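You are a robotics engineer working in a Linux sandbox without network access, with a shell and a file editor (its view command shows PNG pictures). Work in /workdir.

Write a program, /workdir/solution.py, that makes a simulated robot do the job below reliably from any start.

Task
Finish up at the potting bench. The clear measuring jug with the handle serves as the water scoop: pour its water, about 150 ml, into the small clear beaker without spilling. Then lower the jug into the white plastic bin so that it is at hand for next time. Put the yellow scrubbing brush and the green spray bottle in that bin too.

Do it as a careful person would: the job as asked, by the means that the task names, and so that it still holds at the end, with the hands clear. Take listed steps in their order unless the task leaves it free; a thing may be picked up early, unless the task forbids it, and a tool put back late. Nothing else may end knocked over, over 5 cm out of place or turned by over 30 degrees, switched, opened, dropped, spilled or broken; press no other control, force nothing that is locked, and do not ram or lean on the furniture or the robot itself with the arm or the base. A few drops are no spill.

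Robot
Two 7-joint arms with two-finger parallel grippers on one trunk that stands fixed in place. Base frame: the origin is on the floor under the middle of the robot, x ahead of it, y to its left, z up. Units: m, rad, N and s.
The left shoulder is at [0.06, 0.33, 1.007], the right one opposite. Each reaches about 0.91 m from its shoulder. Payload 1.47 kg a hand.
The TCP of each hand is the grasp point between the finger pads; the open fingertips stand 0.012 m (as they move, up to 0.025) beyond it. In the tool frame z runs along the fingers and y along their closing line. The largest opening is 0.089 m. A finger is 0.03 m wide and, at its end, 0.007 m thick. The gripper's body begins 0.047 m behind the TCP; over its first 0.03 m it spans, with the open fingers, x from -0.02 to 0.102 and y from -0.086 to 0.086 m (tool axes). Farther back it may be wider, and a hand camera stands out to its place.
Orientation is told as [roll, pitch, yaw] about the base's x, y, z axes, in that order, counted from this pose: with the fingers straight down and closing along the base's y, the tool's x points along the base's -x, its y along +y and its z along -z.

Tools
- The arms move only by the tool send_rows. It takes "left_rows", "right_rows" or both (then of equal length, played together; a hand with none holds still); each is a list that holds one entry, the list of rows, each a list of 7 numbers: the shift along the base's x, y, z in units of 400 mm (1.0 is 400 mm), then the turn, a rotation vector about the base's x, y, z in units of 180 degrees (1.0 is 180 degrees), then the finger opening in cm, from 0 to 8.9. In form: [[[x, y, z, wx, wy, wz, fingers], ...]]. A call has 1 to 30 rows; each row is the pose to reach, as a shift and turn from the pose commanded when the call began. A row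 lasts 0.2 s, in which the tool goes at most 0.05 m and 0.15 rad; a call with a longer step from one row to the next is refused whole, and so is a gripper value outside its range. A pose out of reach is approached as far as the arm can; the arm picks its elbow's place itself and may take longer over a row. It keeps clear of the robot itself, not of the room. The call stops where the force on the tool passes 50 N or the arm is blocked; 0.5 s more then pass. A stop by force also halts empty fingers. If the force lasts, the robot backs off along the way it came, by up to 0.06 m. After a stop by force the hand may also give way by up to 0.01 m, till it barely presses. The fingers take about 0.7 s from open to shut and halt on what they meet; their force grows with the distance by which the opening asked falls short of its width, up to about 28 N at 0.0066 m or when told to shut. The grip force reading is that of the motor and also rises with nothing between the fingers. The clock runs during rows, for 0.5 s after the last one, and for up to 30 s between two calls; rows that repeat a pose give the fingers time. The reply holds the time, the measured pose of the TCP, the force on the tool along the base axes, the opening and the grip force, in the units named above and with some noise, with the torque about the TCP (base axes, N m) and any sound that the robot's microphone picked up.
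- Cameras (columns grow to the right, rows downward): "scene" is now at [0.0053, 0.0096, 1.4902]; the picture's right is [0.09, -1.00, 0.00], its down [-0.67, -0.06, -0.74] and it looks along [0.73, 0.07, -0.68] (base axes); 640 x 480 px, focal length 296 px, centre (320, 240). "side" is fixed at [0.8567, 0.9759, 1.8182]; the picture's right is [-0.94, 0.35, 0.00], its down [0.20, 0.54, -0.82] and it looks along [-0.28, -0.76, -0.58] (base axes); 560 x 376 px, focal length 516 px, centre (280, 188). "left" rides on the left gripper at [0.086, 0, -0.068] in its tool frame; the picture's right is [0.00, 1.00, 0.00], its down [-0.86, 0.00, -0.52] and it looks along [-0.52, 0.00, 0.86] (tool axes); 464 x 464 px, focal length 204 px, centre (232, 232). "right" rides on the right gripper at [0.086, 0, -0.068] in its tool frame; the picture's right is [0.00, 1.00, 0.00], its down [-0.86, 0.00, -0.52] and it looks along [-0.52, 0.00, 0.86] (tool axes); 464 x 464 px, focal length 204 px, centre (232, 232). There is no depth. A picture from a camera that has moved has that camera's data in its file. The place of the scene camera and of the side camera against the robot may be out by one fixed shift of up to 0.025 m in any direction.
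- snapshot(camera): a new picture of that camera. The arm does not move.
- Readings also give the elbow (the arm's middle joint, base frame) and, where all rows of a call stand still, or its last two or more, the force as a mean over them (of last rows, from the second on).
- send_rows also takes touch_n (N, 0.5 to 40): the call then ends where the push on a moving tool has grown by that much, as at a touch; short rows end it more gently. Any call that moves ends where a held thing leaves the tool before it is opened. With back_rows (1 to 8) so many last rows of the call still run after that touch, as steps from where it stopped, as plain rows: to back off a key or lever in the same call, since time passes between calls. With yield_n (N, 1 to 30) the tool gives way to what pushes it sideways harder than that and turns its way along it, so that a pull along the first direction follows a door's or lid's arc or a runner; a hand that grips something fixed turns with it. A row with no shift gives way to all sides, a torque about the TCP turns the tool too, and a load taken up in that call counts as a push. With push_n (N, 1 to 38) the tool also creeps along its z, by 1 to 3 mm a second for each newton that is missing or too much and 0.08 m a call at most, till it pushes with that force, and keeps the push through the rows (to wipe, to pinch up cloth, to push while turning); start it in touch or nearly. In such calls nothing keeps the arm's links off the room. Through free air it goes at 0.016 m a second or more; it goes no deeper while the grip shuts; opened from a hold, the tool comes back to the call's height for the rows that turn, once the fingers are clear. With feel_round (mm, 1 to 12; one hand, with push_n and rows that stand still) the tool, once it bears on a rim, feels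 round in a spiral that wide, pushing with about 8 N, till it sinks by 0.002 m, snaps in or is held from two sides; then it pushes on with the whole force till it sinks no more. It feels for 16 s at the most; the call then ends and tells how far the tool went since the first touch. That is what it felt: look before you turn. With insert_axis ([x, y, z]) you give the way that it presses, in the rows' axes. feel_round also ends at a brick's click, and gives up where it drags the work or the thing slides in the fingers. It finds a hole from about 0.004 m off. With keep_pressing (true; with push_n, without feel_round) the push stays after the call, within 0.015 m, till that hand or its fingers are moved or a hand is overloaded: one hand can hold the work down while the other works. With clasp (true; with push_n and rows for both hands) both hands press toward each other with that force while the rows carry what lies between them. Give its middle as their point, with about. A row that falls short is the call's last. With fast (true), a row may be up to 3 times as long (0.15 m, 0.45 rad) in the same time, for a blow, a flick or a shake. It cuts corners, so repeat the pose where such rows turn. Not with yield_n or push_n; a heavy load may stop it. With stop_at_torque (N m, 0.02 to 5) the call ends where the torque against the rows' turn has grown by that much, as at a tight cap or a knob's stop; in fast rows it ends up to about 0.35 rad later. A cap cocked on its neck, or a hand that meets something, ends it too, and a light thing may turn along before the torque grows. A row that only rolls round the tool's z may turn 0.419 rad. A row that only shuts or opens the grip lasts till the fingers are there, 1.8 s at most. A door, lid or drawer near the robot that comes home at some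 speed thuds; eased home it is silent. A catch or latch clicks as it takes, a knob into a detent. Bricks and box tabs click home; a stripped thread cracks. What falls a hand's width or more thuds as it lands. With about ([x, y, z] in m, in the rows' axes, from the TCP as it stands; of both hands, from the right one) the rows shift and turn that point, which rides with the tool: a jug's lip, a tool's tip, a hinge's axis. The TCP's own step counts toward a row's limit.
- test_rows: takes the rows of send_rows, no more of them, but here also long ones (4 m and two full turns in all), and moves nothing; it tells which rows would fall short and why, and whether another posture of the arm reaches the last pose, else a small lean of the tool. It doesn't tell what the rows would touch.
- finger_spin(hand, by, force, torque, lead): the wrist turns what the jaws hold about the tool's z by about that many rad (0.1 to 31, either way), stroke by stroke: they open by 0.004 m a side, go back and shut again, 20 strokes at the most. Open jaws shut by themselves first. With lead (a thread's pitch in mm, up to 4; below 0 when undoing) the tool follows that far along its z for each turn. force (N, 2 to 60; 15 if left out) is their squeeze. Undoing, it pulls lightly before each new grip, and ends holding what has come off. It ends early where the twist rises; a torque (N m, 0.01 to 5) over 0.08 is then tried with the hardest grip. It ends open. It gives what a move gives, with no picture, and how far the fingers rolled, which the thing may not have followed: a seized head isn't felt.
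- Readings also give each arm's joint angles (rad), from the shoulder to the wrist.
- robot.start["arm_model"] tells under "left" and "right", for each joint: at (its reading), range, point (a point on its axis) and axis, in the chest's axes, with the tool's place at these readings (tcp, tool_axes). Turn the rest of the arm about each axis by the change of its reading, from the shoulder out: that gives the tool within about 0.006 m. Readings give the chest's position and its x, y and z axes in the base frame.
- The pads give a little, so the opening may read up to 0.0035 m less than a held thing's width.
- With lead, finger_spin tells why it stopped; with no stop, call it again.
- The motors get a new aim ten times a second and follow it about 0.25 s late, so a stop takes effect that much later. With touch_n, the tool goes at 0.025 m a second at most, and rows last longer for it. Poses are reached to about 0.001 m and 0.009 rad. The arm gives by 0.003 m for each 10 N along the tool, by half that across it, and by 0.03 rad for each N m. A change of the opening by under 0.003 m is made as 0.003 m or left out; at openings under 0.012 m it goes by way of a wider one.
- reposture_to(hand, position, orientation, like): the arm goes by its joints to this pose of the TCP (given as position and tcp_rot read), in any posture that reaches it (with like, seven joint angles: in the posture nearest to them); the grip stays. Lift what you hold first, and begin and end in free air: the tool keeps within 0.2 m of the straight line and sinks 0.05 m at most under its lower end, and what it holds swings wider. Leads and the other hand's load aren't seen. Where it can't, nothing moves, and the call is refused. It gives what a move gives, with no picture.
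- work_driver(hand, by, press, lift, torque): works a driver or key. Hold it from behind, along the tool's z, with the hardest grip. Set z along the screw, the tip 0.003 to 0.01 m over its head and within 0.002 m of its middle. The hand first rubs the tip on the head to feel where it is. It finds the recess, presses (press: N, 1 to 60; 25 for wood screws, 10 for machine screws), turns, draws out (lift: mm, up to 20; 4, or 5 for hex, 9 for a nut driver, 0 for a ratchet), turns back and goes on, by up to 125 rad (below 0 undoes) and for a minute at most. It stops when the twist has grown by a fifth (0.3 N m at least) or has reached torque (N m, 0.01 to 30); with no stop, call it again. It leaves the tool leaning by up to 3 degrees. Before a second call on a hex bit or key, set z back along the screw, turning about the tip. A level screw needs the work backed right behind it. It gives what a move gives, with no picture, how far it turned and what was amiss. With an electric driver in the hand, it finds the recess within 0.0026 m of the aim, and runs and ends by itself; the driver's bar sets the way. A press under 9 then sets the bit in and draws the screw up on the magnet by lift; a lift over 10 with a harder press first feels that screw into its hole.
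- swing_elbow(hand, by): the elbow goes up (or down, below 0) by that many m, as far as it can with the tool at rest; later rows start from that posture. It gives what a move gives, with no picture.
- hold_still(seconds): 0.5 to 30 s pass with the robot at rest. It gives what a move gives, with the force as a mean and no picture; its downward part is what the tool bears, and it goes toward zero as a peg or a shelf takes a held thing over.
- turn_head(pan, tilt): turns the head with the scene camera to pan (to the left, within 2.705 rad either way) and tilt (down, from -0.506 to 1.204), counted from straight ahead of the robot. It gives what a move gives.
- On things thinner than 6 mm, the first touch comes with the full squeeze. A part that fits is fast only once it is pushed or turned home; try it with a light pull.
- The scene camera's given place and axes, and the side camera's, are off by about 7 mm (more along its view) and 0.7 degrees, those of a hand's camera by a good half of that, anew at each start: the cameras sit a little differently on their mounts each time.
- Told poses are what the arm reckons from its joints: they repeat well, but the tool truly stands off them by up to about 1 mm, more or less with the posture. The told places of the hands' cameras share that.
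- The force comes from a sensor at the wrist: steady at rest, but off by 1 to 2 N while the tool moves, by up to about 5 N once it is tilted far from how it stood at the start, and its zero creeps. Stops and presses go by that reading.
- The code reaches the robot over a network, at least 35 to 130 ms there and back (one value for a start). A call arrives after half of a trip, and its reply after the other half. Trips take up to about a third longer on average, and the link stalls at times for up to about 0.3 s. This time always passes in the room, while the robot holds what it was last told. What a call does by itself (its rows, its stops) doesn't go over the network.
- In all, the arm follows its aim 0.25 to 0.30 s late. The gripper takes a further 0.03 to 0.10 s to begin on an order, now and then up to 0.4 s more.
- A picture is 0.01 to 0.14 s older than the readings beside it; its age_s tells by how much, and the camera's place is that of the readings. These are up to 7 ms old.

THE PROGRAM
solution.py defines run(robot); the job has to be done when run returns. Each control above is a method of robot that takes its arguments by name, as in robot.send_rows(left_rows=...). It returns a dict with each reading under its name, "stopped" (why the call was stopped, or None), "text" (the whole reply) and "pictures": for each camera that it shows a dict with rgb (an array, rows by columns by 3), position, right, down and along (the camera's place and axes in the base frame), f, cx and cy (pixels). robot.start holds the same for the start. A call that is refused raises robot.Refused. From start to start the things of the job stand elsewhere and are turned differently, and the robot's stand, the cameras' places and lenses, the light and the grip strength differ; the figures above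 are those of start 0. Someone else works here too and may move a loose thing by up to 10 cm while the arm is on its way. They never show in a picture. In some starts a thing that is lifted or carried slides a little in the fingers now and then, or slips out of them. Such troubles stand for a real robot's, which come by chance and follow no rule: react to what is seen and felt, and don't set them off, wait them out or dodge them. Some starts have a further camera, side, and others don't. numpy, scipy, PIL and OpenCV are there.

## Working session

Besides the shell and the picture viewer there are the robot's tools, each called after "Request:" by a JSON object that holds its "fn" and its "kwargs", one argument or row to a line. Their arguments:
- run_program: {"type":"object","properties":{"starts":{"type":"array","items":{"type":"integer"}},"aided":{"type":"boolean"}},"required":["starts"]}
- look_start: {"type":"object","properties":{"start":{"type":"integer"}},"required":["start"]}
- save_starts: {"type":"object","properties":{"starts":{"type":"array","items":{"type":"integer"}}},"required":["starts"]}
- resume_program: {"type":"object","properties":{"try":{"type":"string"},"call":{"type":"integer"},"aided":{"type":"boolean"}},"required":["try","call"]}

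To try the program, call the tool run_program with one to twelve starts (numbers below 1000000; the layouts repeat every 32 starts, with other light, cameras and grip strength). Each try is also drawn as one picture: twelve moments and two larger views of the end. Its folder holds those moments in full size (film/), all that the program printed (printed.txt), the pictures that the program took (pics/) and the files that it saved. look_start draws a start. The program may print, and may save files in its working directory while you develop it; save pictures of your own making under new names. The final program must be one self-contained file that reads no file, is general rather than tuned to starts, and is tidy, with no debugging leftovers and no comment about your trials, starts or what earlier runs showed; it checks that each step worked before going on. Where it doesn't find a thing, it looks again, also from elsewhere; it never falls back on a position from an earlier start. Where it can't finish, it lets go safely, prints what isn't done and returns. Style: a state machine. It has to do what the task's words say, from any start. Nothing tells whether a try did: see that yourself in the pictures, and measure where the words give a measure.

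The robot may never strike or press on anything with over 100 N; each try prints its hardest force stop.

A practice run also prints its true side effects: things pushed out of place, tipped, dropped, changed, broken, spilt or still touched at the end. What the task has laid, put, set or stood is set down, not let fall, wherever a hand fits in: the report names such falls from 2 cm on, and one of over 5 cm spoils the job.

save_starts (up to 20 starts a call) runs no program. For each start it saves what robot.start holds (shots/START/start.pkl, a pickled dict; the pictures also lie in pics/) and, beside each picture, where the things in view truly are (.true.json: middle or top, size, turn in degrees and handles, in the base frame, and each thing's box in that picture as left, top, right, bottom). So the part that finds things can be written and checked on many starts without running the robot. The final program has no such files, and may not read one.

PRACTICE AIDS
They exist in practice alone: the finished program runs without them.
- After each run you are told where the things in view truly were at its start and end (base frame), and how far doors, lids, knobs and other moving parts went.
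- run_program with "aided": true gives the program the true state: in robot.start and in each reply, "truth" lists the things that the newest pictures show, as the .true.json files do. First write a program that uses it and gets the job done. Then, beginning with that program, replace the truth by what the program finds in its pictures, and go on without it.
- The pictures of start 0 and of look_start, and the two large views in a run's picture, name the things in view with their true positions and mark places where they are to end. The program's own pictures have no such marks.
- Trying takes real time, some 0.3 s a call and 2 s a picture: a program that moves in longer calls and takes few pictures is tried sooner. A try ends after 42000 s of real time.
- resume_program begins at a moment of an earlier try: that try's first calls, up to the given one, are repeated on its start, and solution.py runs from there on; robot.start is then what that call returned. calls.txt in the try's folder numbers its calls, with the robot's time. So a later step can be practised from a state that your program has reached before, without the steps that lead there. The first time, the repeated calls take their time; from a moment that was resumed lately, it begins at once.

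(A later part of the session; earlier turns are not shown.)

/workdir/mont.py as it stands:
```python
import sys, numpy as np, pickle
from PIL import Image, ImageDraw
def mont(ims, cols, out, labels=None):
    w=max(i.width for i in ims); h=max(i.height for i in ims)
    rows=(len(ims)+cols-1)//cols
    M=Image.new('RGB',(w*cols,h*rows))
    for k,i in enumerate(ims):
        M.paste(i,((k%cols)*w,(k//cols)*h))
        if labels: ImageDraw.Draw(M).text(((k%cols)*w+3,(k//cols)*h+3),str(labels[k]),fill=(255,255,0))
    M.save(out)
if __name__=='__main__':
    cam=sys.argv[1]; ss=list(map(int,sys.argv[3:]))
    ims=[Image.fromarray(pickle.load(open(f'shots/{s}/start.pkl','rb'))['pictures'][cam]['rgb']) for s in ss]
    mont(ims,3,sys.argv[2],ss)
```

Request:
{"fn": "run_program", "kwargs": {
  "starts": [1,10,9,14],
  "aided": true
}}

```text
start 1: the program ran to its end; ended at 561 s after 374 calls; force stops 0; side effects: plant mister on the floor; linen basket was pushed out of place; picture: runs/038_start1/film.png
truly, at the start (base frame, m): measuring jug middle [0.522, 0.221, 0.972], turned -42.0 degrees; lab beaker middle [0.47, -0.03, 0.947], turned -121.0 degrees; linen basket middle [0.751, -0.135, 0.95], turned -94.0 degrees; bench brush middle [0.607, -0.434, 0.942], turned -10.0 degrees; plant mister middle [0.775, 0.194, 1.012], turned -126.0 degrees
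truly, at the end (base frame, m): measuring jug middle [0.522, 0.221, 0.972], turned -42.0 degrees; lab beaker middle [0.464, -0.033, 0.947], turned -127.0 degrees; linen basket middle [0.713, -0.336, 0.95], turned -78.0 degrees; bench brush middle [0.637, -0.536, 0.942], turned 8.0 degrees; plant mister middle [-0.185, -0.98, 0.022], turned 64.0 degrees
truly, parts that move: plant mister trigger turns from 0 (shut) to 20 (open) degrees: -0 at the start, -0 to -0 on the way, -0 at the end
 True to bin
   slid t=290 w=36 ([0.599, 0.093, 1.055], 'yaw', -88.0, 'tilt', 22, 'foot', [0.93, 1.181]) F [-1.7, 1.4, -0.9]
   est [ 5. -3. 22.] [10. 19. -6.] [0.601 0.099 1.052] -86 21
   borne t=310 w=34 ([0.62, -0.038, 1.019], 'yaw', -97.0, 'tilt', 10, 'foot', [0.902, 1.136]) F [-1.9, 1.1, -1.4]
   follow: {'pace': 0.005, 'touch_n': 4} the left hand was stopped: stopped in row 3 (left hand): the force on the tool changed by as much as was asked; the comm
The spray bottle has hooked onto a finger.
   ducked t=326 w=89 ([0.604, -0.03, 1.016], 'yaw', -81.0, 'tilt', 0, 'foot', [0.904, 1.129]) F [-1.6, 1.3, -1.1]
   left t=328 w=89 ([0.604, -0.03, 1.016], 'yaw', -81.0, 'tilt', 0, 'foot', [0.904, 1.129]) F [-1.8, 1.2, -0.8]
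   goal [ 0.635 -0.036  1.017] -95 in bin
    approach take draw_in bring set_down check_place
trial 4 around 45 right inject True to bench
   slid t=363 w=35 ([0.6, -0.064, 1.044], 'yaw', -73.0, 'tilt', 21, 'foot', [0.919, 1.168]) F [0.2, 0.3, -0.2]
   est [ 4. -0. 19.] [ 8. 21. -6.] [ 0.598 -0.057  1.04 ] -73 22
   Trouble in bring: the bin has been moved
   borne t=387 w=36 ([0.512, -0.319, 1.018], 'yaw', -90.0, 'tilt', 6, 'foot', [0.903, 1.132]) F [0.3, 0.5, -0.6]
   ducked t=399 w=56 ([0.522, -0.319, 1.016], 'yaw', -93.0, 'tilt', 0, 'foot', [0.904, 1.129]) F [0.2, 0.2, -0.1]
   left t=402 w=56 ([0.522, -0.319, 1.016], 'yaw', -93.0, 'tilt', 0, 'foot', [0.904, 1.129]) F [0.1, 0.3, -0.2]
   goal [ 0.51  -0.313  1.012] -90 in bin
    approach take bring recover bring set_down check_place
trial 5 around 45 right inject True to bench
   slid t=443 w=35 ([0.542, -0.345, 1.04], 'yaw', -101.0, 'tilt', 13, 'foot', [0.918, 1.162]) F [0.2, 0.7, -0.1]
   est [13.  1. 30.] [-8. 21. -3.] [ 0.549 -0.341  1.022] -89 22
   Trouble in bring: the bin has been moved
   Trouble in bring: the bin has been moved
   borne t=486 w=35 ([0.679, 0.149, 1.014], 'yaw', -67.0, 'tilt', 7, 'foot', [0.896, 1.132]) F [0.7, 0.0, -0.6]
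The spray bottle has hooked onto a finger.
   ducked t=501 w=89 ([0.66, 0.067, 1.015], 'yaw', -96.0, 'tilt', 16, 'foot', [0.893, 1.137]) F [0.1, -0.2, 4.4]
   left t=505 w=89 ([0.625, -0.057, 1.041], 'yaw', -96.0, 'tilt', 18, 'foot', [0.917, 1.164]) F [0.3, 0.2, -5.7]
   goal [0.666 0.166 1.012] -60 
    approach take bring recover bring recover bring set_down check_place
trial 6 around 0 right inject False to bench
   Trouble in approach: the spray bottle has been moved
    approach recover
broken the right arm did not get to its posture

start 10: the program ran to its end; ended at 592 s after 388 calls; force stops 0; side effects: linen basket was pushed out of place; picture: runs/038_start10/film.png
truly, at the start (base frame, m): measuring jug middle [0.577, 0.065, 0.972], turned 12.0 degrees; lab beaker middle [0.446, -0.092, 0.947], turned -57.0 degrees; linen basket middle [0.709, -0.237, 0.95], turned -169.0 degrees; bench brush middle [0.434, -0.398, 0.942], turned 127.0 degrees; plant mister middle [0.763, 0.19, 1.012], turned 139.0 degrees; plant mister trigger middle [0.787, 0.17, 1.08], turned to -0.0 degrees (shut 0.0, open 20.0)
truly, at the end (base frame, m): measuring jug middle [0.59, 0.015, 0.972], turned 31.0 degrees; lab beaker middle [0.411, -0.104, 0.947], turned -60.0 degrees; linen basket middle [0.638, -0.223, 0.95], turned -164.0 degrees; bench brush middle [0.434, -0.398, 0.942], turned 127.0 degrees; plant mister middle [0.586, -0.248, 1.016], turned -134.0 degrees; plant mister trigger middle [0.608, -0.227, 1.084], turned to -0.0 degrees (shut 0.0, open 20.0)
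truly, parts that move: plant mister trigger turns from 0 (shut) to 20 (open) degrees: -0 at the start, -0 to -0 on the way, -0 at the end
=36 ([0.547, 0.231, 1.059], 'yaw', 166.0, 'tilt', 17, 'foot', [0.936, 1.181]) F [0.4, 0.7, 0.1]
   est [ 0.  3. 10.] [ 1. 27. -6.] [0.545 0.233 1.065] 161 27
   borne t=380 w=36 ([0.791, 0.201, 1.015], 'yaw', -174.0, 'tilt', 4, 'foot', [0.899, 1.131]) F [1.2, 0.7, -0.1]
   ducked t=392 w=56 ([0.799, 0.198, 1.012], 'yaw', -174.0, 'tilt', 0, 'foot', [0.9, 1.125]) F [0.3, 0.8, 0.1]
   left t=396 w=56 ([0.799, 0.198, 1.012], 'yaw', -174.0, 'tilt', 0, 'foot', [0.9, 1.125]) F [0.3, 0.6, 0.6]
   goal [0.794 0.2   1.012] 180 
    approach take draw_in bring bring set_down check_place
trial 5 around 85 left inject True to bench
   slid t=421 w=36 ([0.78, 0.202, 1.038], 'yaw', -163.0, 'tilt', 15, 'foot', [0.915, 1.161]) F [0.5, 0.3, 0.3]
   est [ 4. -1. 19.] [ 4. 17. -6.] [0.783 0.198 1.037] -165 17
   borne t=436 w=36 ([0.629, 0.247, 1.014], 'yaw', -148.0, 'tilt', 2, 'foot', [0.899, 1.128]) F [0.8, 1.0, 0.5]
   ducked t=449 w=46 ([0.629, 0.252, 1.012], 'yaw', -142.0, 'tilt', 0, 'foot', [0.9, 1.125]) F [0.5, 0.6, 0.5]
   left t=452 w=46 ([0.629, 0.252, 1.012], 'yaw', -142.0, 'tilt', 0, 'foot', [0.9, 1.125]) F [0.6, 0.7, 0.4]
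   goal [0.632 0.244 1.012] -150 
    approach take bring set_down check_place
trial 6 around 45 right inject True to bench
   slid t=483 w=34 ([0.623, 0.254, 1.04], 'yaw', -141.0, 'tilt', 15, 'foot', [0.917, 1.163]) F [0.4, 0.0, -6.0]
   est [ 2. -1. 17.] [ 4. 12. -1.] [0.632 0.256 1.037] -140 13
   borne t=498 w=34 ([0.624, 0.204, 1.013], 'yaw', -152.0, 'tilt', 2, 'foot', [0.899, 1.128]) F [0.3, -0.4, -1.5]
   ducked t=508 w=56 ([0.62, 0.201, 1.012], 'yaw', -152.0, 'tilt', 0, 'foot', [0.9, 1.125]) F [0.7, 0.1, -0.8]
   left t=511 w=56 ([0.62, 0.201, 1.012], 'yaw', -152.0, 'tilt', 0, 'foot', [0.9, 1.125]) F [0.6, 0.0, -0.9]
   goal [0.632 0.204 1.012] -150 
    approach take bring set_down check_place
trial 7 around 85 left inject True to bin
   slid t=548 w=36 ([0.612, 0.194, 1.059], 'yaw', -130.0, 'tilt', 15, 'foot', [0.936, 1.182]) F [0.2, 0.8, 0.5]
   est [ 7.  5. 21.] [  2.  20. -10.] [0.618 0.186 1.056] -140 20
   borne t=573 w=36 ([0.579, -0.268, 1.02], 'yaw', -154.0, 'tilt', 7, 'foot', [0.902, 1.138]) F [0.7, 0.7, -0.5]
   ducked t=584 w=46 ([0.578, -0.243, 1.018], 'yaw', -132.0, 'tilt', 5, 'foot', [0.903, 1.133]) F [1.2, 0.7, 0.9]
   left t=588 w=46 ([0.581, -0.244, 1.017], 'yaw', -134.0, 'tilt', 3, 'foot', [0.904, 1.131]) F [0.3, 0.8, 0.3]
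   goal [ 0.582 -0.278  1.017] -164 in bin
    approach take draw_in bring set_down check_place

start 9: the program ran to its end; ended at 606 s after 399 calls; force stops 0; side effects: linen basket was pushed out of place; picture: runs/038_start9/film.png
truly, at the start (base frame, m): measuring jug middle [0.421, 0.25, 0.972], turned 87.0 degrees; lab beaker middle [0.38, -0.079, 0.947], turned 119.0 degrees; linen basket middle [0.664, -0.195, 0.95], turned -93.0 degrees; bench brush middle [0.563, -0.421, 0.942], turned 174.0 degrees; plant mister middle [0.636, 0.216, 1.012], turned 116.0 degrees; plant mister trigger middle [0.649, 0.189, 1.08], turned to -0.0 degrees (shut 0.0, open 20.0)
truly, at the end (base frame, m): measuring jug middle [0.421, 0.25, 0.972], turned 87.0 degrees; lab beaker middle [0.38, -0.079, 0.947], turned 119.0 degrees; linen basket middle [0.682, -0.313, 0.95], turned -104.0 degrees; bench brush middle [0.561, -0.469, 0.942], turned 170.0 degrees; plant mister middle [0.698, -0.079, 1.012], turned 113.0 degrees; plant mister trigger middle [0.71, -0.107, 1.08], turned to -0.0 degrees (shut 0.0, open 20.0)
truly, parts that move: plant mister trigger turns from 0 (shut) to 20 (open) degrees: -0 at the start, -0 to -0 on the way, -0 at the end
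 w=89 ([0.569, -0.267, 1.016], 'yaw', 104.0, 'tilt', 0, 'foot', [0.904, 1.129]) F [0.0, -0.1, -0.2]
   goal [ 0.609 -0.218  1.017] 136 
    approach take draw_in bring set_down check_place
trial 5 around 45 left inject True to bench
   slid t=427 w=32 ([0.565, -0.243, 1.061], 'yaw', 111.0, 'tilt', 1, 'foot', [0.948, 1.173]) F [0.1, -0.3, -5.6]
   est [-2. -3. -1.] [ 0. -1. -5.] [ 0.568 -0.246  1.059] 107 1
   borne t=448 w=32 ([0.619, 0.24, 1.013], 'yaw', -146.0, 'tilt', 1, 'foot', [0.9, 1.126]) F [-0.4, -0.5, -0.6]
   ducked t=457 w=56 ([0.617, 0.24, 1.012], 'yaw', -146.0, 'tilt', 0, 'foot', [0.9, 1.125]) F [0.2, -0.1, 0.2]
   left t=460 w=56 ([0.617, 0.24, 1.012], 'yaw', -146.0, 'tilt', 0, 'foot', [0.9, 1.125]) F [0.2, -0.1, 0.1]
   goal [0.62  0.244 1.012] -150 
    approach take bring set_down check_place
trial 6 around 45 left inject True to bin
   slid t=492 w=35 ([0.591, 0.217, 1.061], 'yaw', -154.0, 'tilt', 21, 'foot', [0.936, 1.185]) F [0.3, 0.0, 0.1]
   est [ 4. -1. 18.] [-7. 23.  4.] [0.595 0.221 1.059] -152 24
   borne t=514 w=35 ([0.576, -0.307, 1.018], 'yaw', 104.0, 'tilt', 3, 'foot', [0.903, 1.133]) F [0.4, -0.6, -0.8]
   ducked t=526 w=56 ([0.583, -0.304, 1.016], 'yaw', 115.0, 'tilt', 0, 'foot', [0.904, 1.129]) F [0.0, 0.0, -0.2]
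   left t=529 w=56 ([0.583, -0.304, 1.016], 'yaw', 115.0, 'tilt', 0, 'foot', [0.904, 1.129]) F [0.1, -0.2, -0.2]
   goal [ 0.58  -0.311  1.017] 107 in bin
    approach take draw_in bring set_down check_place
trial 7 around 85 right inject True to bench
   slid t=563 w=36 ([0.574, -0.294, 1.043], 'yaw', 95.0, 'tilt', 15, 'foot', [0.919, 1.166]) F [0.5, 0.7, -0.2]
   est [ 6. -5. 19.] [-7. 21.  4.] [ 0.576 -0.292  1.042] 108 22
   borne t=582 w=36 ([0.701, -0.064, 1.02], 'yaw', 108.0, 'tilt', 23, 'foot', [0.895, 1.145]) F [0.1, 2.0, -0.7]
   follow: {'pace': 0.003, 'twist': 0.03, 'touch_n': 9} the right hand was stopped: stopped in row 20 (right hand): the force on the tool changed by as much as was asked; the c
   follow: {'pace': 0.005, 'touch_n': 4} the right hand was stopped: stopped in row 7 (right hand): the force on the tool changed by as much as was asked; the co
The spray bottle has hooked onto a finger.
   ducked t=599 w=89 ([0.698, -0.079, 1.012], 'yaw', 113.0, 'tilt', 0, 'foot', [0.9, 1.125]) F [0.1, 0.8, -0.2]
   left t=601 w=89 ([0.698, -0.079, 1.012], 'yaw', 113.0, 'tilt', 0, 'foot', [0.9, 1.125]) F [-0.1, 0.7, 0.0]
   goal [ 0.698 -0.046  1.012] 120 
    approach take bring bring set_down check_place

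start 14: the program ran to its end; ended at 578 s after 393 calls; force stops 0; side effects: linen basket was pushed out of place; picture: runs/038_start14/film.png
truly, at the start (base frame, m): measuring jug middle [0.473, 0.249, 0.972], turned -148.0 degrees; lab beaker middle [0.42, 0.073, 0.947], turned 29.0 degrees; linen basket middle [0.716, -0.147, 0.95], turned -164.0 degrees; bench brush middle [0.394, -0.24, 0.942], turned 106.0 degrees; plant mister middle [0.68, 0.379, 1.012], turned 73.0 degrees
truly, at the end (base frame, m): measuring jug middle [0.473, 0.249, 0.972], turned -148.0 degrees; lab beaker middle [0.415, 0.088, 0.947], turned 42.0 degrees; linen basket middle [0.586, -0.088, 0.95], turned -139.0 degrees; bench brush middle [0.394, -0.24, 0.942], turned 106.0 degrees; plant mister middle [0.735, 0.365, 1.012], turned 121.0 degrees; plant mister trigger middle [0.751, 0.339, 1.08], turned to -0.0 degrees (shut 0.0, open 20.0); moss tray middle [0.618, 0.65, 0.918], turned -90.0 degrees
truly, parts that move: plant mister trigger turns from 0 (shut) to 20 (open) degrees: -0 at the start, -0 to -0 on the way, -0 at the end
t True to bin
   slid t=377 w=35 ([0.628, 0.227, 1.057], 'yaw', 4.0, 'tilt', 12, 'foot', [0.936, 1.179]) F [-0.1, -0.4, -5.2]
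   est [ 1. -5.  3.] [-6. 12.  2.] [0.627 0.224 1.074] 5 14
   borne t=396 w=35 ([0.507, -0.021, 1.018], 'yaw', -21.0, 'tilt', 3, 'foot', [0.903, 1.134]) F [-0.3, 0.0, -0.3]
   ducked t=406 w=46 ([0.511, -0.014, 1.016], 'yaw', -31.0, 'tilt', 0, 'foot', [0.904, 1.129]) F [-0.2, -0.3, -0.1]
   left t=409 w=46 ([0.511, -0.014, 1.016], 'yaw', -31.0, 'tilt', 0, 'foot', [0.904, 1.129]) F [0.1, -0.6, 0.2]
   goal [ 0.509 -0.023  1.017] -19 in bin
    approach take draw_in bring set_down check_place
trial 5 around 85 left inject True to bench
   slid t=433 w=36 ([0.551, -0.002, 1.038], 'yaw', -48.0, 'tilt', 15, 'foot', [0.915, 1.16]) F [-0.1, -0.1, 0.0]
   est [0. 0. 0.] [0. 0. 0.] [ 0.531 -0.008  1.06 ] -30 0
   borne t=454 w=36 ([0.691, 0.356, 1.016], 'yaw', 83.0, 'tilt', 6, 'foot', [0.898, 1.133]) F [0.4, -0.8, -1.2]
   ducked t=465 w=46 ([0.683, 0.346, 1.012], 'yaw', 82.0, 'tilt', 0, 'foot', [0.9, 1.125]) F [0.0, -0.6, -0.4]
   left t=468 w=46 ([0.683, 0.346, 1.012], 'yaw', 82.0, 'tilt', 0, 'foot', [0.9, 1.125]) F [0.0, -0.5, -0.6]
   goal [0.702 0.352 1.012] 90 
    approach take bring bring set_down check_place
trial 6 around 45 left inject True to bench
   slid t=495 w=35 ([0.672, 0.37, 1.038], 'yaw', 75.0, 'tilt', 20, 'foot', [0.913, 1.162]) F [0.1, -0.4, -0.1]
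   est [ 5.  1. 19.] [-7. 21.  4.] [0.674 0.363 1.034] 77 22
   borne t=509 w=35 ([0.698, 0.279, 1.013], 'yaw', 88.0, 'tilt', 1, 'foot', [0.9, 1.127]) F [0.8, -0.6, -0.4]
   ducked t=520 w=56 ([0.7, 0.28, 1.012], 'yaw', 88.0, 'tilt', 0, 'foot', [0.9, 1.125]) F [-0.1, -0.4, 0.0]
   left t=524 w=56 ([0.7, 0.28, 1.012], 'yaw', 88.0, 'tilt', 0, 'foot', [0.9, 1.125]) F [-0.1, -0.5, -0.5]
   goal [0.702 0.272 1.012] 90 
    approach take bring set_down check_place
trial 7 around 45 left inject True to bench
   slid t=546 w=35 ([0.712, 0.31, 1.04], 'yaw', 89.0, 'tilt', 15, 'foot', [0.918, 1.162]) F [0.2, -0.6, -5.6]
   est [ 3. -0. 19.] [-0. 13.  1.] [0.715 0.302 1.036] 87 12
   borne t=560 w=35 ([0.738, 0.359, 1.013], 'yaw', 122.0, 'tilt', 3, 'foot', [0.898, 1.129]) F [-0.5, 0.7, -0.6]
   ducked t=570 w=56 ([0.735, 0.365, 1.012], 'yaw', 121.0, 'tilt', 0, 'foot', [0.9, 1.125]) F [-0.2, -0.5, -0.4]
   left t=573 w=56 ([0.735, 0.365, 1.012], 'yaw', 121.0, 'tilt', 0, 'foot', [0.9, 1.125]) F [0.1, -0.7, -0.2]
   goal [0.746 0.354 1.012] 120 
    approach take bring set_down check_place
```

```bash
cd /workdir && for s in 1 10; do echo "=== $s"; cut -c1-190 runs/038_start$s/printed.txt; done
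```

```text
=== 1
trial 0 around 85 left inject True to bin
   slid t=52 w=36 ([0.628, 0.245, 1.053], 'yaw', -111.0, 'tilt', 19, 'foot', [0.93, 1.176]) F [-1.0, 0.2, -0.6]
   est [ 6. -4. 26.] [15. 17. -9.] [0.631 0.246 1.049] -112 22
   borne t=78 w=33 ([0.662, -0.168, 1.02], 'yaw', -177.0, 'tilt', 7, 'foot', [0.902, 1.138]) F [-0.7, -0.4, -0.2]
   follow: {'pace': 0.005, 'touch_n': 4} the left hand was stopped: stopped in row 2 (left hand): the force on the tool changed by as much as was asked; the comm
The spray bottle has hooked onto a finger.
   ducked t=95 w=89 ([0.675, -0.171, 1.016], 'yaw', -176.0, 'tilt', 0, 'foot', [0.904, 1.129]) F [-0.9, -0.2, 0.1]
   left t=98 w=89 ([0.675, -0.171, 1.016], 'yaw', -176.0, 'tilt', 0, 'foot', [0.904, 1.129]) F [-0.5, -0.5, -0.3]
   goal [ 0.662 -0.173  1.016] 177 in bin
    approach take draw_in bring bring set_down check_place
trial 1 around 85 left inject True to bench
   slid t=122 w=35 ([0.657, -0.157, 1.036], 'yaw', -158.0, 'tilt', 11, 'foot', [0.915, 1.157]) F [-0.7, -0.4, 0.0]
   est [0. 0. 0.] [0. 0. 0.] [ 0.668 -0.159  1.062] -175 0
   borne t=142 w=34 ([0.832, 0.246, 1.014], 'yaw', -114.0, 'tilt', 2, 'foot', [0.899, 1.128]) F [-1.0, 0.4, -1.2]
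   ducked t=153 w=46 ([0.831, 0.248, 1.012], 'yaw', -117.0, 'tilt', 0, 'foot', [0.9, 1.125]) F [-1.0, 0.8, -1.2]
   left t=157 w=46 ([0.831, 0.248, 1.012], 'yaw', -117.0, 'tilt', 0, 'foot', [0.9, 1.125]) F [-1.2, 0.8, -1.1]
   goal [0.834 0.246 1.012] -120 
    approach take bring bring set_down check_place
trial 2 around 65 left inject True to bench
   borne t=190 w=34 ([0.796, 0.225, 1.012], 'yaw', -111.0, 'tilt', 0, 'foot', [0.9, 1.125]) F [-1.8, -0.3, -1.6]
   ducked t=200 w=46 ([0.795, 0.225, 1.012], 'yaw', -113.0, 'tilt', 0, 'foot', [0.9, 1.125]) F [-1.5, 1.0, -1.6]
   left t=203 w=46 ([0.795, 0.225, 1.012], 'yaw', -113.0, 'tilt', 0, 'foot', [0.9, 1.125]) F [-1.7, 1.1, -1.3]
   goal [0.799 0.228 1.012] -109 
    approach take put_back set_down check_place
trial 2 around 65 left inject True to bench
   slid t=227 w=35 ([0.762, 0.171, 1.036], 'yaw', -106.0, 'tilt', 26, 'foot', [0.91, 1.161]) F [-1.5, 1.3, -6.5]
   est [ 6. -6. 22.] [17. 20. -4.] [0.767 0.176 1.032] -104 26
   borne t=245 w=35 ([0.706, 0.12, 1.013], 'yaw', -93.0, 'tilt', 1, 'foot', [0.9, 1.126]) F [-1.8, 0.7, -1.5]
   ducked t=257 w=46 ([0.704, 0.118, 1.012], 'yaw', -96.0, 'tilt', 0, 'foot', [0.9, 1.125]) F [-1.4, 1.1, -0.9]
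   left t=260 w=46 ([0.704, 0.118, 1.012], 'yaw', -96.0, 'tilt', 0, 'foot', [0.9, 1.125]) F [-1.4, 1.3, -1.1]
   goal [0.71  0.127 1.012] -90 
    approach take bring set_down check_place
trial 3 around 65 left inject True to bin
   slid t=290 w=36 ([0.599, 0.093, 1.055], 'yaw', -88.0, 'tilt', 22, 'foot', [0.93, 1.181]) F [-1.7, 1.4, -0.9]
   est [ 5. -3. 22.] [10. 19. -6.] [0.601 0.099 1.052] -86 21
   borne t=310 w=34 ([0.62, -0.038, 1.019], 'yaw', -97.0, 'tilt', 10, 'foot', [0.902, 1.136]) F [-1.9, 1.1, -1.4]
   follow: {'pace': 0.005, 'touch_n': 4} the left hand was stopped: stopped in row 3 (left hand): the force on the tool changed by as much as was asked; the comm
The spray bottle has hooked onto a finger.
   ducked t=326 w=89 ([0.604, -0.03, 1.016], 'yaw', -81.0, 'tilt', 0, 'foot', [0.904, 1.129]) F [-1.6, 1.3, -1.1]
   left t=328 w=89 ([0.604, -0.03, 1.016], 'yaw', -81.0, 'tilt', 0, 'foot', [0.904, 1.129]) F [-1.8, 1.2, -0.8]
   goal [ 0.635 -0.036  1.017] -95 in bin
    approach take draw_in bring set_down check_place
trial 4 around 45 right inject True to bench
   slid t=363 w=35 ([0.6, -0.064, 1.044], 'yaw', -73.0, 'tilt', 21, 'foot', [0.919, 1.168]) F [0.2, 0.3, -0.2]
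   est [ 4. -0. 19.] [ 8. 21. -6.] [ 0.598 -0.057  1.04 ] -73 22
   Trouble in bring: the bin has been moved
   borne t=387 w=36 ([0.512, -0.319, 1.018], 'yaw', -90.0, 'tilt', 6, 'foot', [0.903, 1.132]) F [0.3, 0.5, -0.6]
   ducked t=399 w=56 ([0.522, -0.319, 1.016], 'yaw', -93.0, 'tilt', 0, 'foot', [0.904, 1.129]) F [0.2, 0.2, -0.1]
   left t=402 w=56 ([0.522, -0.319, 1.016], 'yaw', -93.0, 'tilt', 0, 'foot', [0.904, 1.129]) F [0.1, 0.3, -0.2]
   goal [ 0.51  -0.313  1.012] -90 in bin
    approach take bring recover bring set_down check_place
trial 5 around 45 right inject True to bench
   slid t=443 w=35 ([0.542, -0.345, 1.04], 'yaw', -101.0, 'tilt', 13, 'foot', [0.918, 1.162]) F [0.2, 0.7, -0.1]
   est [13.  1. 30.] [-8. 21. -3.] [ 0.549 -0.341  1.022] -89 22
   Trouble in bring: the bin has been moved
   Trouble in bring: the bin has been moved
   borne t=486 w=35 ([0.679, 0.149, 1.014], 'yaw', -67.0, 'tilt', 7, 'foot', [0.896, 1.132]) F [0.7, 0.0, -0.6]
The spray bottle has hooked onto a finger.
   ducked t=501 w=89 ([0.66, 0.067, 1.015], 'yaw', -96.0, 'tilt', 16, 'foot', [0.893, 1.137]) F [0.1, -0.2, 4.4]
   left t=505 w=89 ([0.625, -0.057, 1.041], 'yaw', -96.0, 'tilt', 18, 'foot', [0.917, 1.164]) F [0.3, 0.2, -5.7]
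   goal [0.666 0.166 1.012] -60 
    approach take bring recover bring recover bring set_down check_place
trial 6 around 0 right inject False to bench
   Trouble in approach: the spray bottle has been moved
    approach recover
broken the right arm did not get to its posture
=== 10
trial 0 around 45 left inject True to bin
   slid t=53 w=35 ([0.626, 0.219, 1.059], 'yaw', 138.0, 'tilt', 16, 'foot', [0.938, 1.181]) F [0.0, 0.4, -5.0]
   est [ 4. -0. 17.] [-0. 15.  1.] [0.635 0.215 1.057] 136 15
   borne t=78 w=35 ([0.614, -0.173, 1.017], 'yaw', 133.0, 'tilt', 1, 'foot', [0.903, 1.131]) F [-0.4, 1.1, -0.5]
   ducked t=88 w=56 ([0.613, -0.171, 1.016], 'yaw', 132.0, 'tilt', 0, 'foot', [0.904, 1.129]) F [0.1, 0.6, 0.1]
   left t=91 w=56 ([0.613, -0.171, 1.016], 'yaw', 132.0, 'tilt', 0, 'foot', [0.904, 1.129]) F [0.2, 0.4, 0.1]
   goal [ 0.623 -0.178  1.016] 131 in bin
    approach take draw_in bring set_down check_place
trial 1 around 85 right inject True to bench
   slid t=123 w=35 ([0.574, -0.179, 1.043], 'yaw', 112.0, 'tilt', 14, 'foot', [0.921, 1.166]) F [0.4, -0.1, -0.3]
   est [ 2. -8. 15.] [-3. 15.  3.] [ 0.579 -0.179  1.046] 127 16
   borne t=133 w=35 ([0.551, -0.16, 1.017], 'yaw', 112.0, 'tilt', 2, 'foot', [0.904, 1.131]) F [1.1, 0.6, 2.4]
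   ducked t=144 w=46 ([0.556, -0.159, 1.016], 'yaw', 112.0, 'tilt', 0, 'foot', [0.904, 1.129]) F [-0.1, -0.3, -0.5]
   left t=146 w=46 ([0.556, -0.159, 1.016], 'yaw', 112.0, 'tilt', 0, 'foot', [0.904, 1.129]) F [0.1, 0.0, -0.4]
   goal [ 0.556 -0.159  1.012] 127 in bin
    approach take bring put_back set_down check_place
trial 2 around 65 right inject True to bench
   slid t=177 w=37 ([0.528, -0.15, 1.038], 'yaw', 106.0, 'tilt', 13, 'foot', [0.917, 1.159]) F [1.7, 0.0, -6.1]
   est [ 3.  3. 13.] [-5.  9.  3.] [ 0.529 -0.157  1.042] 106 10
   borne t=186 w=36 ([0.513, -0.137, 1.017], 'yaw', 106.0, 'tilt', 3, 'foot', [0.902, 1.133]) F [0.5, 1.3, -1.9]
   follow: {'pace': 0.003, 'twist': 0.03, 'touch_n': 9} the right hand was stopped: stopped in row 10 (right hand): the force on the tool changed by as much as was asked; the c
   ducked t=196 w=46 ([0.514, -0.138, 1.016], 'yaw', 102.0, 'tilt', 0, 'foot', [0.904, 1.129]) F [0.5, 0.0, -0.7]
   left t=199 w=46 ([0.514, -0.138, 1.016], 'yaw', 102.0, 'tilt', 0, 'foot', [0.904, 1.129]) F [0.5, 0.1, -0.8]
   goal [ 0.515 -0.142  1.012] 106 
    approach take bring put_back set_down check_place
trial 3 around 100 left inject True to bench
   follow: {'pace': 0.015} the left hand fell short
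   Trouble in approach: the left hand fell short
   follow: {'pace': 0.015} the left hand fell short
    approach recover
trial 3 around 100 left inject True to bench
   slid t=257 w=34 ([0.492, -0.15, 1.039], 'yaw', 106.0, 'tilt', 9, 'foot', [0.919, 1.158]) F [0.0, 0.6, -0.1]
   est [ 3. -3. 20.] [ 1.  8. -2.] [ 0.494 -0.151  1.037] 102 8
   Trouble in bring: the bin has been moved
   borne t=283 w=34 ([0.43, 0.155, 1.013], 'yaw', 153.0, 'tilt', 1, 'foot', [0.9, 1.125]) F [-0.5, 1.7, 0.6]
   follow: {'pace': 0.003, 'twist': 0.03, 'touch_n': 9} the left hand was stopped: stopped in row 8 (left hand): the force on the tool changed by as much as was asked; the comm
   ducked t=293 w=46 ([0.431, 0.154, 1.012], 'yaw', 154.0, 'tilt', 0, 'foot', [0.9, 1.125]) F [0.0, 0.7, 0.1]
   left t=296 w=46 ([0.431, 0.154, 1.012], 'yaw', 154.0, 'tilt', 0, 'foot', [0.9, 1.125]) F [0.0, 0.8, -0.1]
   goal [0.432 0.156 1.012] 150 
    approach take bring recover bring set_down check_place
trial 4 around 45 left inject True to bin
   slid t=346 w=36 ([0.547, 0.231, 1.059], 'yaw', 166.0, 'tilt', 17, 'foot', [0.936, 1.181]) F [0.4, 0.7, 0.1]
   est [ 0.  3. 10.] [ 1. 27. -6.] [0.545 0.233 1.065] 161 27
   borne t=380 w=36 ([0.791, 0.201, 1.015], 'yaw', -174.0, 'tilt', 4, 'foot', [0.899, 1.131]) F [1.2, 0.7, -0.1]
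   ducked t=392 w=56 ([0.799, 0.198, 1.012], 'yaw', -174.0, 'tilt', 0, 'foot', [0.9, 1.125]) F [0.3, 0.8, 0.1]
   left t=396 w=56 ([0.799, 0.198, 1.012], 'yaw', -174.0, 'tilt', 0, 'foot', [0.9, 1.125]) F [0.3, 0.6, 0.6]
   goal [0.794 0.2   1.012] 180 
    approach take draw_in bring bring set_down check_place
trial 5 around 85 left inject True to bench
   slid t=421 w=36 ([0.78, 0.202, 1.038], 'yaw', -163.0, 'tilt', 15, 'foot', [0.915, 1.161]) F [0.5, 0.3, 0.3]
   est [ 4. -1. 19.] [ 4. 17. -6.] [0.783 0.198 1.037] -165 17
   borne t=436 w=36 ([0.629, 0.247, 1.014], 'yaw', -148.0, 'tilt', 2, 'foot', [0.899, 1.128]) F [0.8, 1.0, 0.5]
   ducked t=449 w=46 ([0.629, 0.252, 1.012], 'yaw', -142.0, 'tilt', 0, 'foot', [0.9, 1.125]) F [0.5, 0.6, 0.5]
   left t=452 w=46 ([0.629, 0.252, 1.012], 'yaw', -142.0, 'tilt', 0, 'foot', [0.9, 1.125]) F [0.6, 0.7, 0.4]
   goal [0.632 0.244 1.012] -150 
    approach take bring set_down check_place
trial 6 around 45 right inject True to bench
   slid t=483 w=34 ([0.623, 0.254, 1.04], 'yaw', -141.0, 'tilt', 15, 'foot', [0.917, 1.163]) F [0.4, 0.0, -6.0]
   est [ 2. -1. 17.] [ 4. 12. -1.] [0.632 0.256 1.037] -140 13
   borne t=498 w=34 ([0.624, 0.204, 1.013], 'yaw', -152.0, 'tilt', 2, 'foot', [0.899, 1.128]) F [0.3, -0.4, -1.5]
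   ducked t=508 w=56 ([0.62, 0.201, 1.012], 'yaw', -152.0, 'tilt', 0, 'foot', [0.9, 1.125]) F [0.7, 0.1, -0.8]
   left t=511 w=56 ([0.62, 0.201, 1.012], 'yaw', -152.0, 'tilt', 0, 'foot', [0.9, 1.125]) F [0.6, 0.0, -0.9]
   goal [0.632 0.204 1.012] -150 
    approach take bring set_down check_place
trial 7 around 85 left inject True to bin
   slid t=548 w=36 ([0.612, 0.194, 1.059], 'yaw', -130.0, 'tilt', 15, 'foot', [0.936, 1.182]) F [0.2, 0.8, 0.5]
   est [ 7.  5. 21.] [  2.  20. -10.] [0.618 0.186 1.056] -140 20
   borne t=573 w=36 ([0.579, -0.268, 1.02], 'yaw', -154.0, 'tilt', 7, 'foot', [0.902, 1.138]) F [0.7, 0.7, -0.5]
   ducked t=584 w=46 ([0.578, -0.243, 1.018], 'yaw', -132.0, 'tilt', 5, 'foot', [0.903, 1.133]) F [1.2, 0.7, 0.9]
   left t=588 w=46 ([0.581, -0.244, 1.017], 'yaw', -134.0, 'tilt', 3, 'foot', [0.904, 1.131]) F [0.3, 0.8, 0.3]
   goal [ 0.582 -0.278  1.017] -164 in bin
    approach take draw_in bring set_down check_place
```

```bash
cd /workdir && for s in 9 14; do echo "=== $s"; cut -c1-190 runs/038_start$s/printed.txt | head -48; done; ls runs/038_start1 runs/038_start1/pics | head -30
```

```text
=== 9
trial 0 around 85 left inject True to bench
   slid t=48 w=35 ([0.617, 0.207, 1.033], 'yaw', 98.0, 'tilt', 18, 'foot', [0.911, 1.155]) F [0.1, 0.1, -5.4]
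   est [ 7.  2. 25.] [-15.  16.   9.] [0.619 0.205 1.03 ] 102 22
   borne t=66 w=35 ([0.616, 0.197, 1.014], 'yaw', 144.0, 'tilt', 4, 'foot', [0.898, 1.13]) F [0.6, -0.2, 0.1]
   ducked t=78 w=46 ([0.617, 0.191, 1.012], 'yaw', 138.0, 'tilt', 0, 'foot', [0.9, 1.125]) F [0.3, 0.1, 0.0]
   left t=81 w=46 ([0.617, 0.191, 1.012], 'yaw', 138.0, 'tilt', 0, 'foot', [0.9, 1.125]) F [0.4, -0.1, -0.1]
   goal [0.62  0.196 1.012] 150 
    approach take bring put_back bring set_down check_place
trial 1 around 85 left inject True to bin
   slid t=112 w=36 ([0.606, 0.198, 1.055], 'yaw', 127.0, 'tilt', 18, 'foot', [0.931, 1.179]) F [0.3, -0.1, -5.4]
   est [ 6.  1. 27.] [-11.  16.   7.] [0.612 0.197 1.049] 128 19
   borne t=134 w=36 ([0.55, -0.128, 1.017], 'yaw', 87.0, 'tilt', 1, 'foot', [0.904, 1.13]) F [0.3, -0.2, -0.7]
   ducked t=148 w=46 ([0.542, -0.125, 1.016], 'yaw', 104.0, 'tilt', 0, 'foot', [0.904, 1.129]) F [0.1, 0.1, -0.3]
   left t=150 w=46 ([0.542, -0.125, 1.016], 'yaw', 104.0, 'tilt', 0, 'foot', [0.904, 1.129]) F [0.5, 0.0, -0.5]
   goal [ 0.556 -0.134  1.017] 88 in bin
    approach take draw_in bring set_down check_place
trial 2 around 65 right inject True to bench
   slid t=184 w=35 ([0.507, -0.123, 1.045], 'yaw', 106.0, 'tilt', 13, 'foot', [0.924, 1.166]) F [0.0, 0.4, 0.2]
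   est [ 3.  1. 16.] [-3. 14. -1.] [ 0.51  -0.125  1.043] 105 14
   Trouble in bring: the bin has been moved
   borne t=209 w=35 ([0.727, -0.442, 1.017], 'yaw', 88.0, 'tilt', 3, 'foot', [0.903, 1.131]) F [-0.3, 0.4, -0.8]
   ducked t=219 w=46 ([0.723, -0.439, 1.016], 'yaw', 92.0, 'tilt', 0, 'foot', [0.904, 1.129]) F [0.5, 0.1, 0.0]
   left t=222 w=46 ([0.723, -0.439, 1.016], 'yaw', 92.0, 'tilt', 0, 'foot', [0.904, 1.129]) F [0.3, 0.3, 0.1]
   goal [ 0.734 -0.448  1.012] 90 in bin
    approach take bring recover bring set_down check_place
trial 3 around 100 right inject True to bench
   slid t=266 w=35 ([0.703, -0.433, 1.038], 'yaw', 96.0, 'tilt', 15, 'foot', [0.915, 1.161]) F [0.0, 0.4, -0.3]
   est [ 6.  0. 26.] [-8. 11.  2.] [ 0.708 -0.436  1.029] 95 14
   borne t=288 w=35 ([0.693, -0.086, 1.013], 'yaw', 152.0, 'tilt', 2, 'foot', [0.899, 1.127]) F [-0.4, 0.6, -0.8]
   follow: {'pace': 0.005, 'touch_n': 4} the right hand was stopped: stopped in row 6 (right hand): the force on the tool changed by as much as was asked; the co
The spray bottle has hooked onto a finger.
   ducked t=302 w=89 ([0.714, -0.122, 1.012], 'yaw', 145.0, 'tilt', 0, 'foot', [0.9, 1.125]) F [2.1, 0.2, 2.5]
   left t=306 w=89 ([0.714, -0.122, 1.012], 'yaw', 145.0, 'tilt', 0, 'foot', [0.9, 1.125]) F [0.0, 0.2, -0.1]
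   goal [ 0.7   -0.084  1.012] 150 
    approach take bring bring set_down check_place
trial 4 around 45 left inject True to bin
   Trouble in approach: the left arm did not get to its posture
    approach recover
trial 4 around 45 left inject True to bin
   slid t=362 w=35 ([0.558, -0.05, 1.06], 'yaw', 144.0, 'tilt', 16, 'foot', [0.937, 1.182]) F [0.1, 0.0, -5.5]
   est [ 3.  0. 19.] [ 2. 14.  1.] [ 0.568 -0.051  1.056] 144 14
   borne t=382 w=35 ([0.599, -0.215, 1.017], 'yaw', 137.0, 'tilt', 3, 'foot', [0.902, 1.132]) F [-0.3, 0.1, -1.0]
The spray bottle has hooked onto a finger.
   ducked t=399 w=89 ([0.574, -0.266, 1.017], 'yaw', 104.0, 'tilt', 3, 'foot', [0.904, 1.131]) F [-0.5, -0.1, -0.1]
   left t=402 w=89 ([0.569, -0.267, 1.016], 'yaw', 104.0, 'tilt', 0, 'foot', [0.904, 1.129]) F [0.0, -0.1, -0.2]
   goal [ 0.609 -0.218  1.017] 136 
    approach take draw_in bring set_down check_place
trial 5 around 45 left inject True to bench
=== 14
trial 0 around 45 left inject True to bin
   slid t=49 w=35 ([0.657, 0.427, 1.059], 'yaw', 71.0, 'tilt', 18, 'foot', [0.937, 1.181]) F [-0.2, -0.2, -5.5]
   est [ 3. -1. 16.] [ 0. 16.  2.] [0.657 0.417 1.059] 72 16
   borne t=71 w=35 ([0.674, -0.043, 1.017], 'yaw', 46.0, 'tilt', 2, 'foot', [0.903, 1.131]) F [0.2, 0.3, -0.5]
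   ducked t=82 w=56 ([0.667, -0.044, 1.016], 'yaw', 39.0, 'tilt', 0, 'foot', [0.904, 1.129]) F [0.0, 0.2, -0.2]
   left t=85 w=56 ([0.667, -0.044, 1.016], 'yaw', 39.0, 'tilt', 0, 'foot', [0.904, 1.129]) F [0.1, -0.6, -0.3]
   goal [ 0.672 -0.052  1.016] 46 in bin
    approach take draw_in bring set_down check_place
trial 1 around 85 left inject True to bench
   slid t=110 w=36 ([0.654, -0.026, 1.04], 'yaw', 31.0, 'tilt', 14, 'foot', [0.917, 1.163]) F [0.1, -0.3, -0.2]
   est [0. 0. 0.] [0. 0. 0.] [ 0.652 -0.044  1.061] 39 0
   borne t=135 w=35 ([0.697, 0.356, 1.012], 'yaw', 87.0, 'tilt', 0, 'foot', [0.9, 1.125]) F [0.7, 0.9, -0.9]
   follow: {'pace': 0.003, 'twist': 0.03, 'touch_n': 9} the left hand was stopped: stopped in row 10 (left hand): the force on the tool changed by as much as was asked; the com
   ducked t=145 w=46 ([0.696, 0.354, 1.012], 'yaw', 87.0, 'tilt', 0, 'foot', [0.9, 1.125]) F [0.0, -0.1, -0.4]
   left t=148 w=46 ([0.696, 0.354, 1.012], 'yaw', 87.0, 'tilt', 0, 'foot', [0.9, 1.125]) F [-0.1, 0.1, -0.1]
   goal [0.702 0.352 1.012] 90 
    approach take bring bring set_down check_place
trial 2 around 65 left inject True to bin
   slid t=179 w=36 ([0.605, 0.375, 1.059], 'yaw', 81.0, 'tilt', 18, 'foot', [0.935, 1.183]) F [0.3, -0.1, -0.4]
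   est [ 5.  1. 18.] [-6. 19.  3.] [0.608 0.372 1.057] 81 20
   borne t=200 w=36 ([0.745, -0.022, 1.017], 'yaw', 46.0, 'tilt', 1, 'foot', [0.904, 1.131]) F [-0.2, -0.3, -0.9]
   ducked t=211 w=46 ([0.745, -0.023, 1.016], 'yaw', 45.0, 'tilt', 0, 'foot', [0.904, 1.129]) F [0.1, 0.0, -0.5]
   left t=214 w=46 ([0.745, -0.023, 1.016], 'yaw', 45.0, 'tilt', 0, 'foot', [0.904, 1.129]) F [-0.2, -0.4, -0.3]
   goal [ 0.745 -0.027  1.016] 46 in bin
    approach take draw_in bring set_down check_place
trial 3 around 100 left inject True to bench
   slid t=239 w=36 ([0.716, -0.006, 1.041], 'yaw', 46.0, 'tilt', 15, 'foot', [0.918, 1.164]) F [0.3, -0.1, -0.4]
   est [ 4.  0. 21.] [-6. 11. -0.] [ 0.715 -0.011  1.039] 42 12
   Trouble in bring: the bin has been moved
   Trouble in bring: the bin has been moved
   Trouble in bring: the bin has been moved
   Trouble in bring: the bin has been moved
   borne t=321 w=35 ([0.653, 0.203, 1.014], 'yaw', 2.0, 'tilt', 3, 'foot', [0.899, 1.129]) F [-0.3, -0.5, -0.6]
   ducked t=332 w=46 ([0.655, 0.198, 1.012], 'yaw', 9.0, 'tilt', 0, 'foot', [0.9, 1.125]) F [-0.3, -0.4, -0.4]
   left t=335 w=46 ([0.655, 0.198, 1.012], 'yaw', 9.0, 'tilt', 0, 'foot', [0.9, 1.125]) F [0.4, -0.7, -0.3]
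   goal [0.655 0.2   1.012] 0 
    approach take bring recover bring recover bring recover bring recover bring set_down check_place
trial 4 around 85 left inject True to bin
   slid t=377 w=35 ([0.628, 0.227, 1.057], 'yaw', 4.0, 'tilt', 12, 'foot', [0.936, 1.179]) F [-0.1, -0.4, -5.2]
   est [ 1. -5.  3.] [-6. 12.  2.] [0.627 0.224 1.074] 5 14
   borne t=396 w=35 ([0.507, -0.021, 1.018], 'yaw', -21.0, 'tilt', 3, 'foot', [0.903, 1.134]) F [-0.3, 0.0, -0.3]
   ducked t=406 w=46 ([0.511, -0.014, 1.016], 'yaw', -31.0, 'tilt', 0, 'foot', [0.904, 1.129]) F [-0.2, -0.3, -0.1]
   left t=409 w=46 ([0.511, -0.014, 1.016], 'yaw', -31.0, 'tilt', 0, 'foot', [0.904, 1.129]) F [0.1, -0.6, 0.2]
   goal [ 0.509 -0.023  1.017] -19 in bin
    approach take draw_in bring set_down check_place
trial 5 around 85 left inject True to bench
   slid t=433 w=36 ([0.551, -0.002, 1.038], 'yaw', -48.0, 'tilt', 15, 'foot', [0.915, 1.16]) F [-0.1, -0.1, 0.0]
   est [0. 0. 0.] [0. 0. 0.] [ 0.531 -0.008  1.06 ] -30 0
runs/038_start1:
calls.txt
film
film.png
pics
printed.txt
solution.py

runs/038_start1/pics:
000_left.json
000_left.png
000_right.json
000_right.png
000_scene.json
000_scene.png
000_side.json
000_side.png
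007_left.json
007_left.png
008_right.json
008_right.png
009_scene.json
009_scene.png
015_left.json
015_left.png
018_left.json
018_left.png
024_left.json
024_left.png
028_left.json
```

```bash
cd /workdir && awk '{print}' runs/038_start1/calls.txt | sed -n '325,374p' | cut -c1-150; ls runs/038_start1/pics | grep png | tail -22
```

```text
325 477.9 s hold_still
326 483.8 s send_rows
327 484.6 s send_rows
328 486.2 s hold_still
329 486.3 s snapshot
330 487.8 s send_rows
331 488.8 s hold_still
332 491.4 s send_rows
333 492.5 s send_rows
334 493.6 s hold_still
335 496.4 s send_rows
336 496.4 s snapshot
337 499.0 s send_rows
338 500.1 s hold_still
339 501.3 s send_rows
340 501.4 s snapshot
341 503.8 s send_rows
342 504.7 s send_rows
343 504.8 s snapshot
344 504.8 s snapshot
345 507.8 s send_rows
346 509.7 s reposture_to
347 512.7 s send_rows
348 514.7 s send_rows
349 514.8 s snapshot
350 514.9 s snapshot
351 515.0 s snapshot
352 525.8 s reposture_to
353 527.0 s send_rows
354 528.1 s hold_still
355 532.1 s reposture_to
356 532.2 s snapshot
357 534.5 s hold_still
358 535.4 s send_rows
359 536.4 s hold_still
360 538.9 s send_rows
361 541.2 s reposture_to
362 543.1 s reposture_to
363 545.2 s send_rows
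364 548.0 s send_rows
365 548.1 s snapshot
366 548.2 s snapshot
367 548.3 s snapshot
368 553.6 s reposture_to
369 555.4 s reposture_to
370 558.0 s send_rows
371 560.8 s send_rows
372 560.8 s snapshot
373 560.9 s snapshot
374 561.0 s snapshot
352_scene.png
354_right.png
355_left.png
356_scene.png
358_right.png
359_left.png
360_scene.png
366_right.png
373_right.png
378_right.png
381_right.png
382_right.png
387_left.png
388_right.png
389_scene.png
394_right.png
404_left.png
405_right.png
406_scene.png
411_left.png
412_right.png
413_scene.png
```

```bash
cd /workdir && python3 - <<'EOF'
from PIL import Image
from mont import mont
d='runs/038_start1/pics/'
fs=['358_right','366_right','373_right','378_right','381_right','382_right','387_left','388_right','389_scene']
ims=[Image.open(d+f+'.png').convert('RGB').resize((464,464) if 'scene' not in f else (619,464)) for f in fs]
W=Image.new('RGB',(464*3+160,464*3))
for i,im in enumerate(ims): W.paste(im,((i%3)*464,(i//3)*464))
W.save('v/a.png')
EOF
```

```text
(no output)
```

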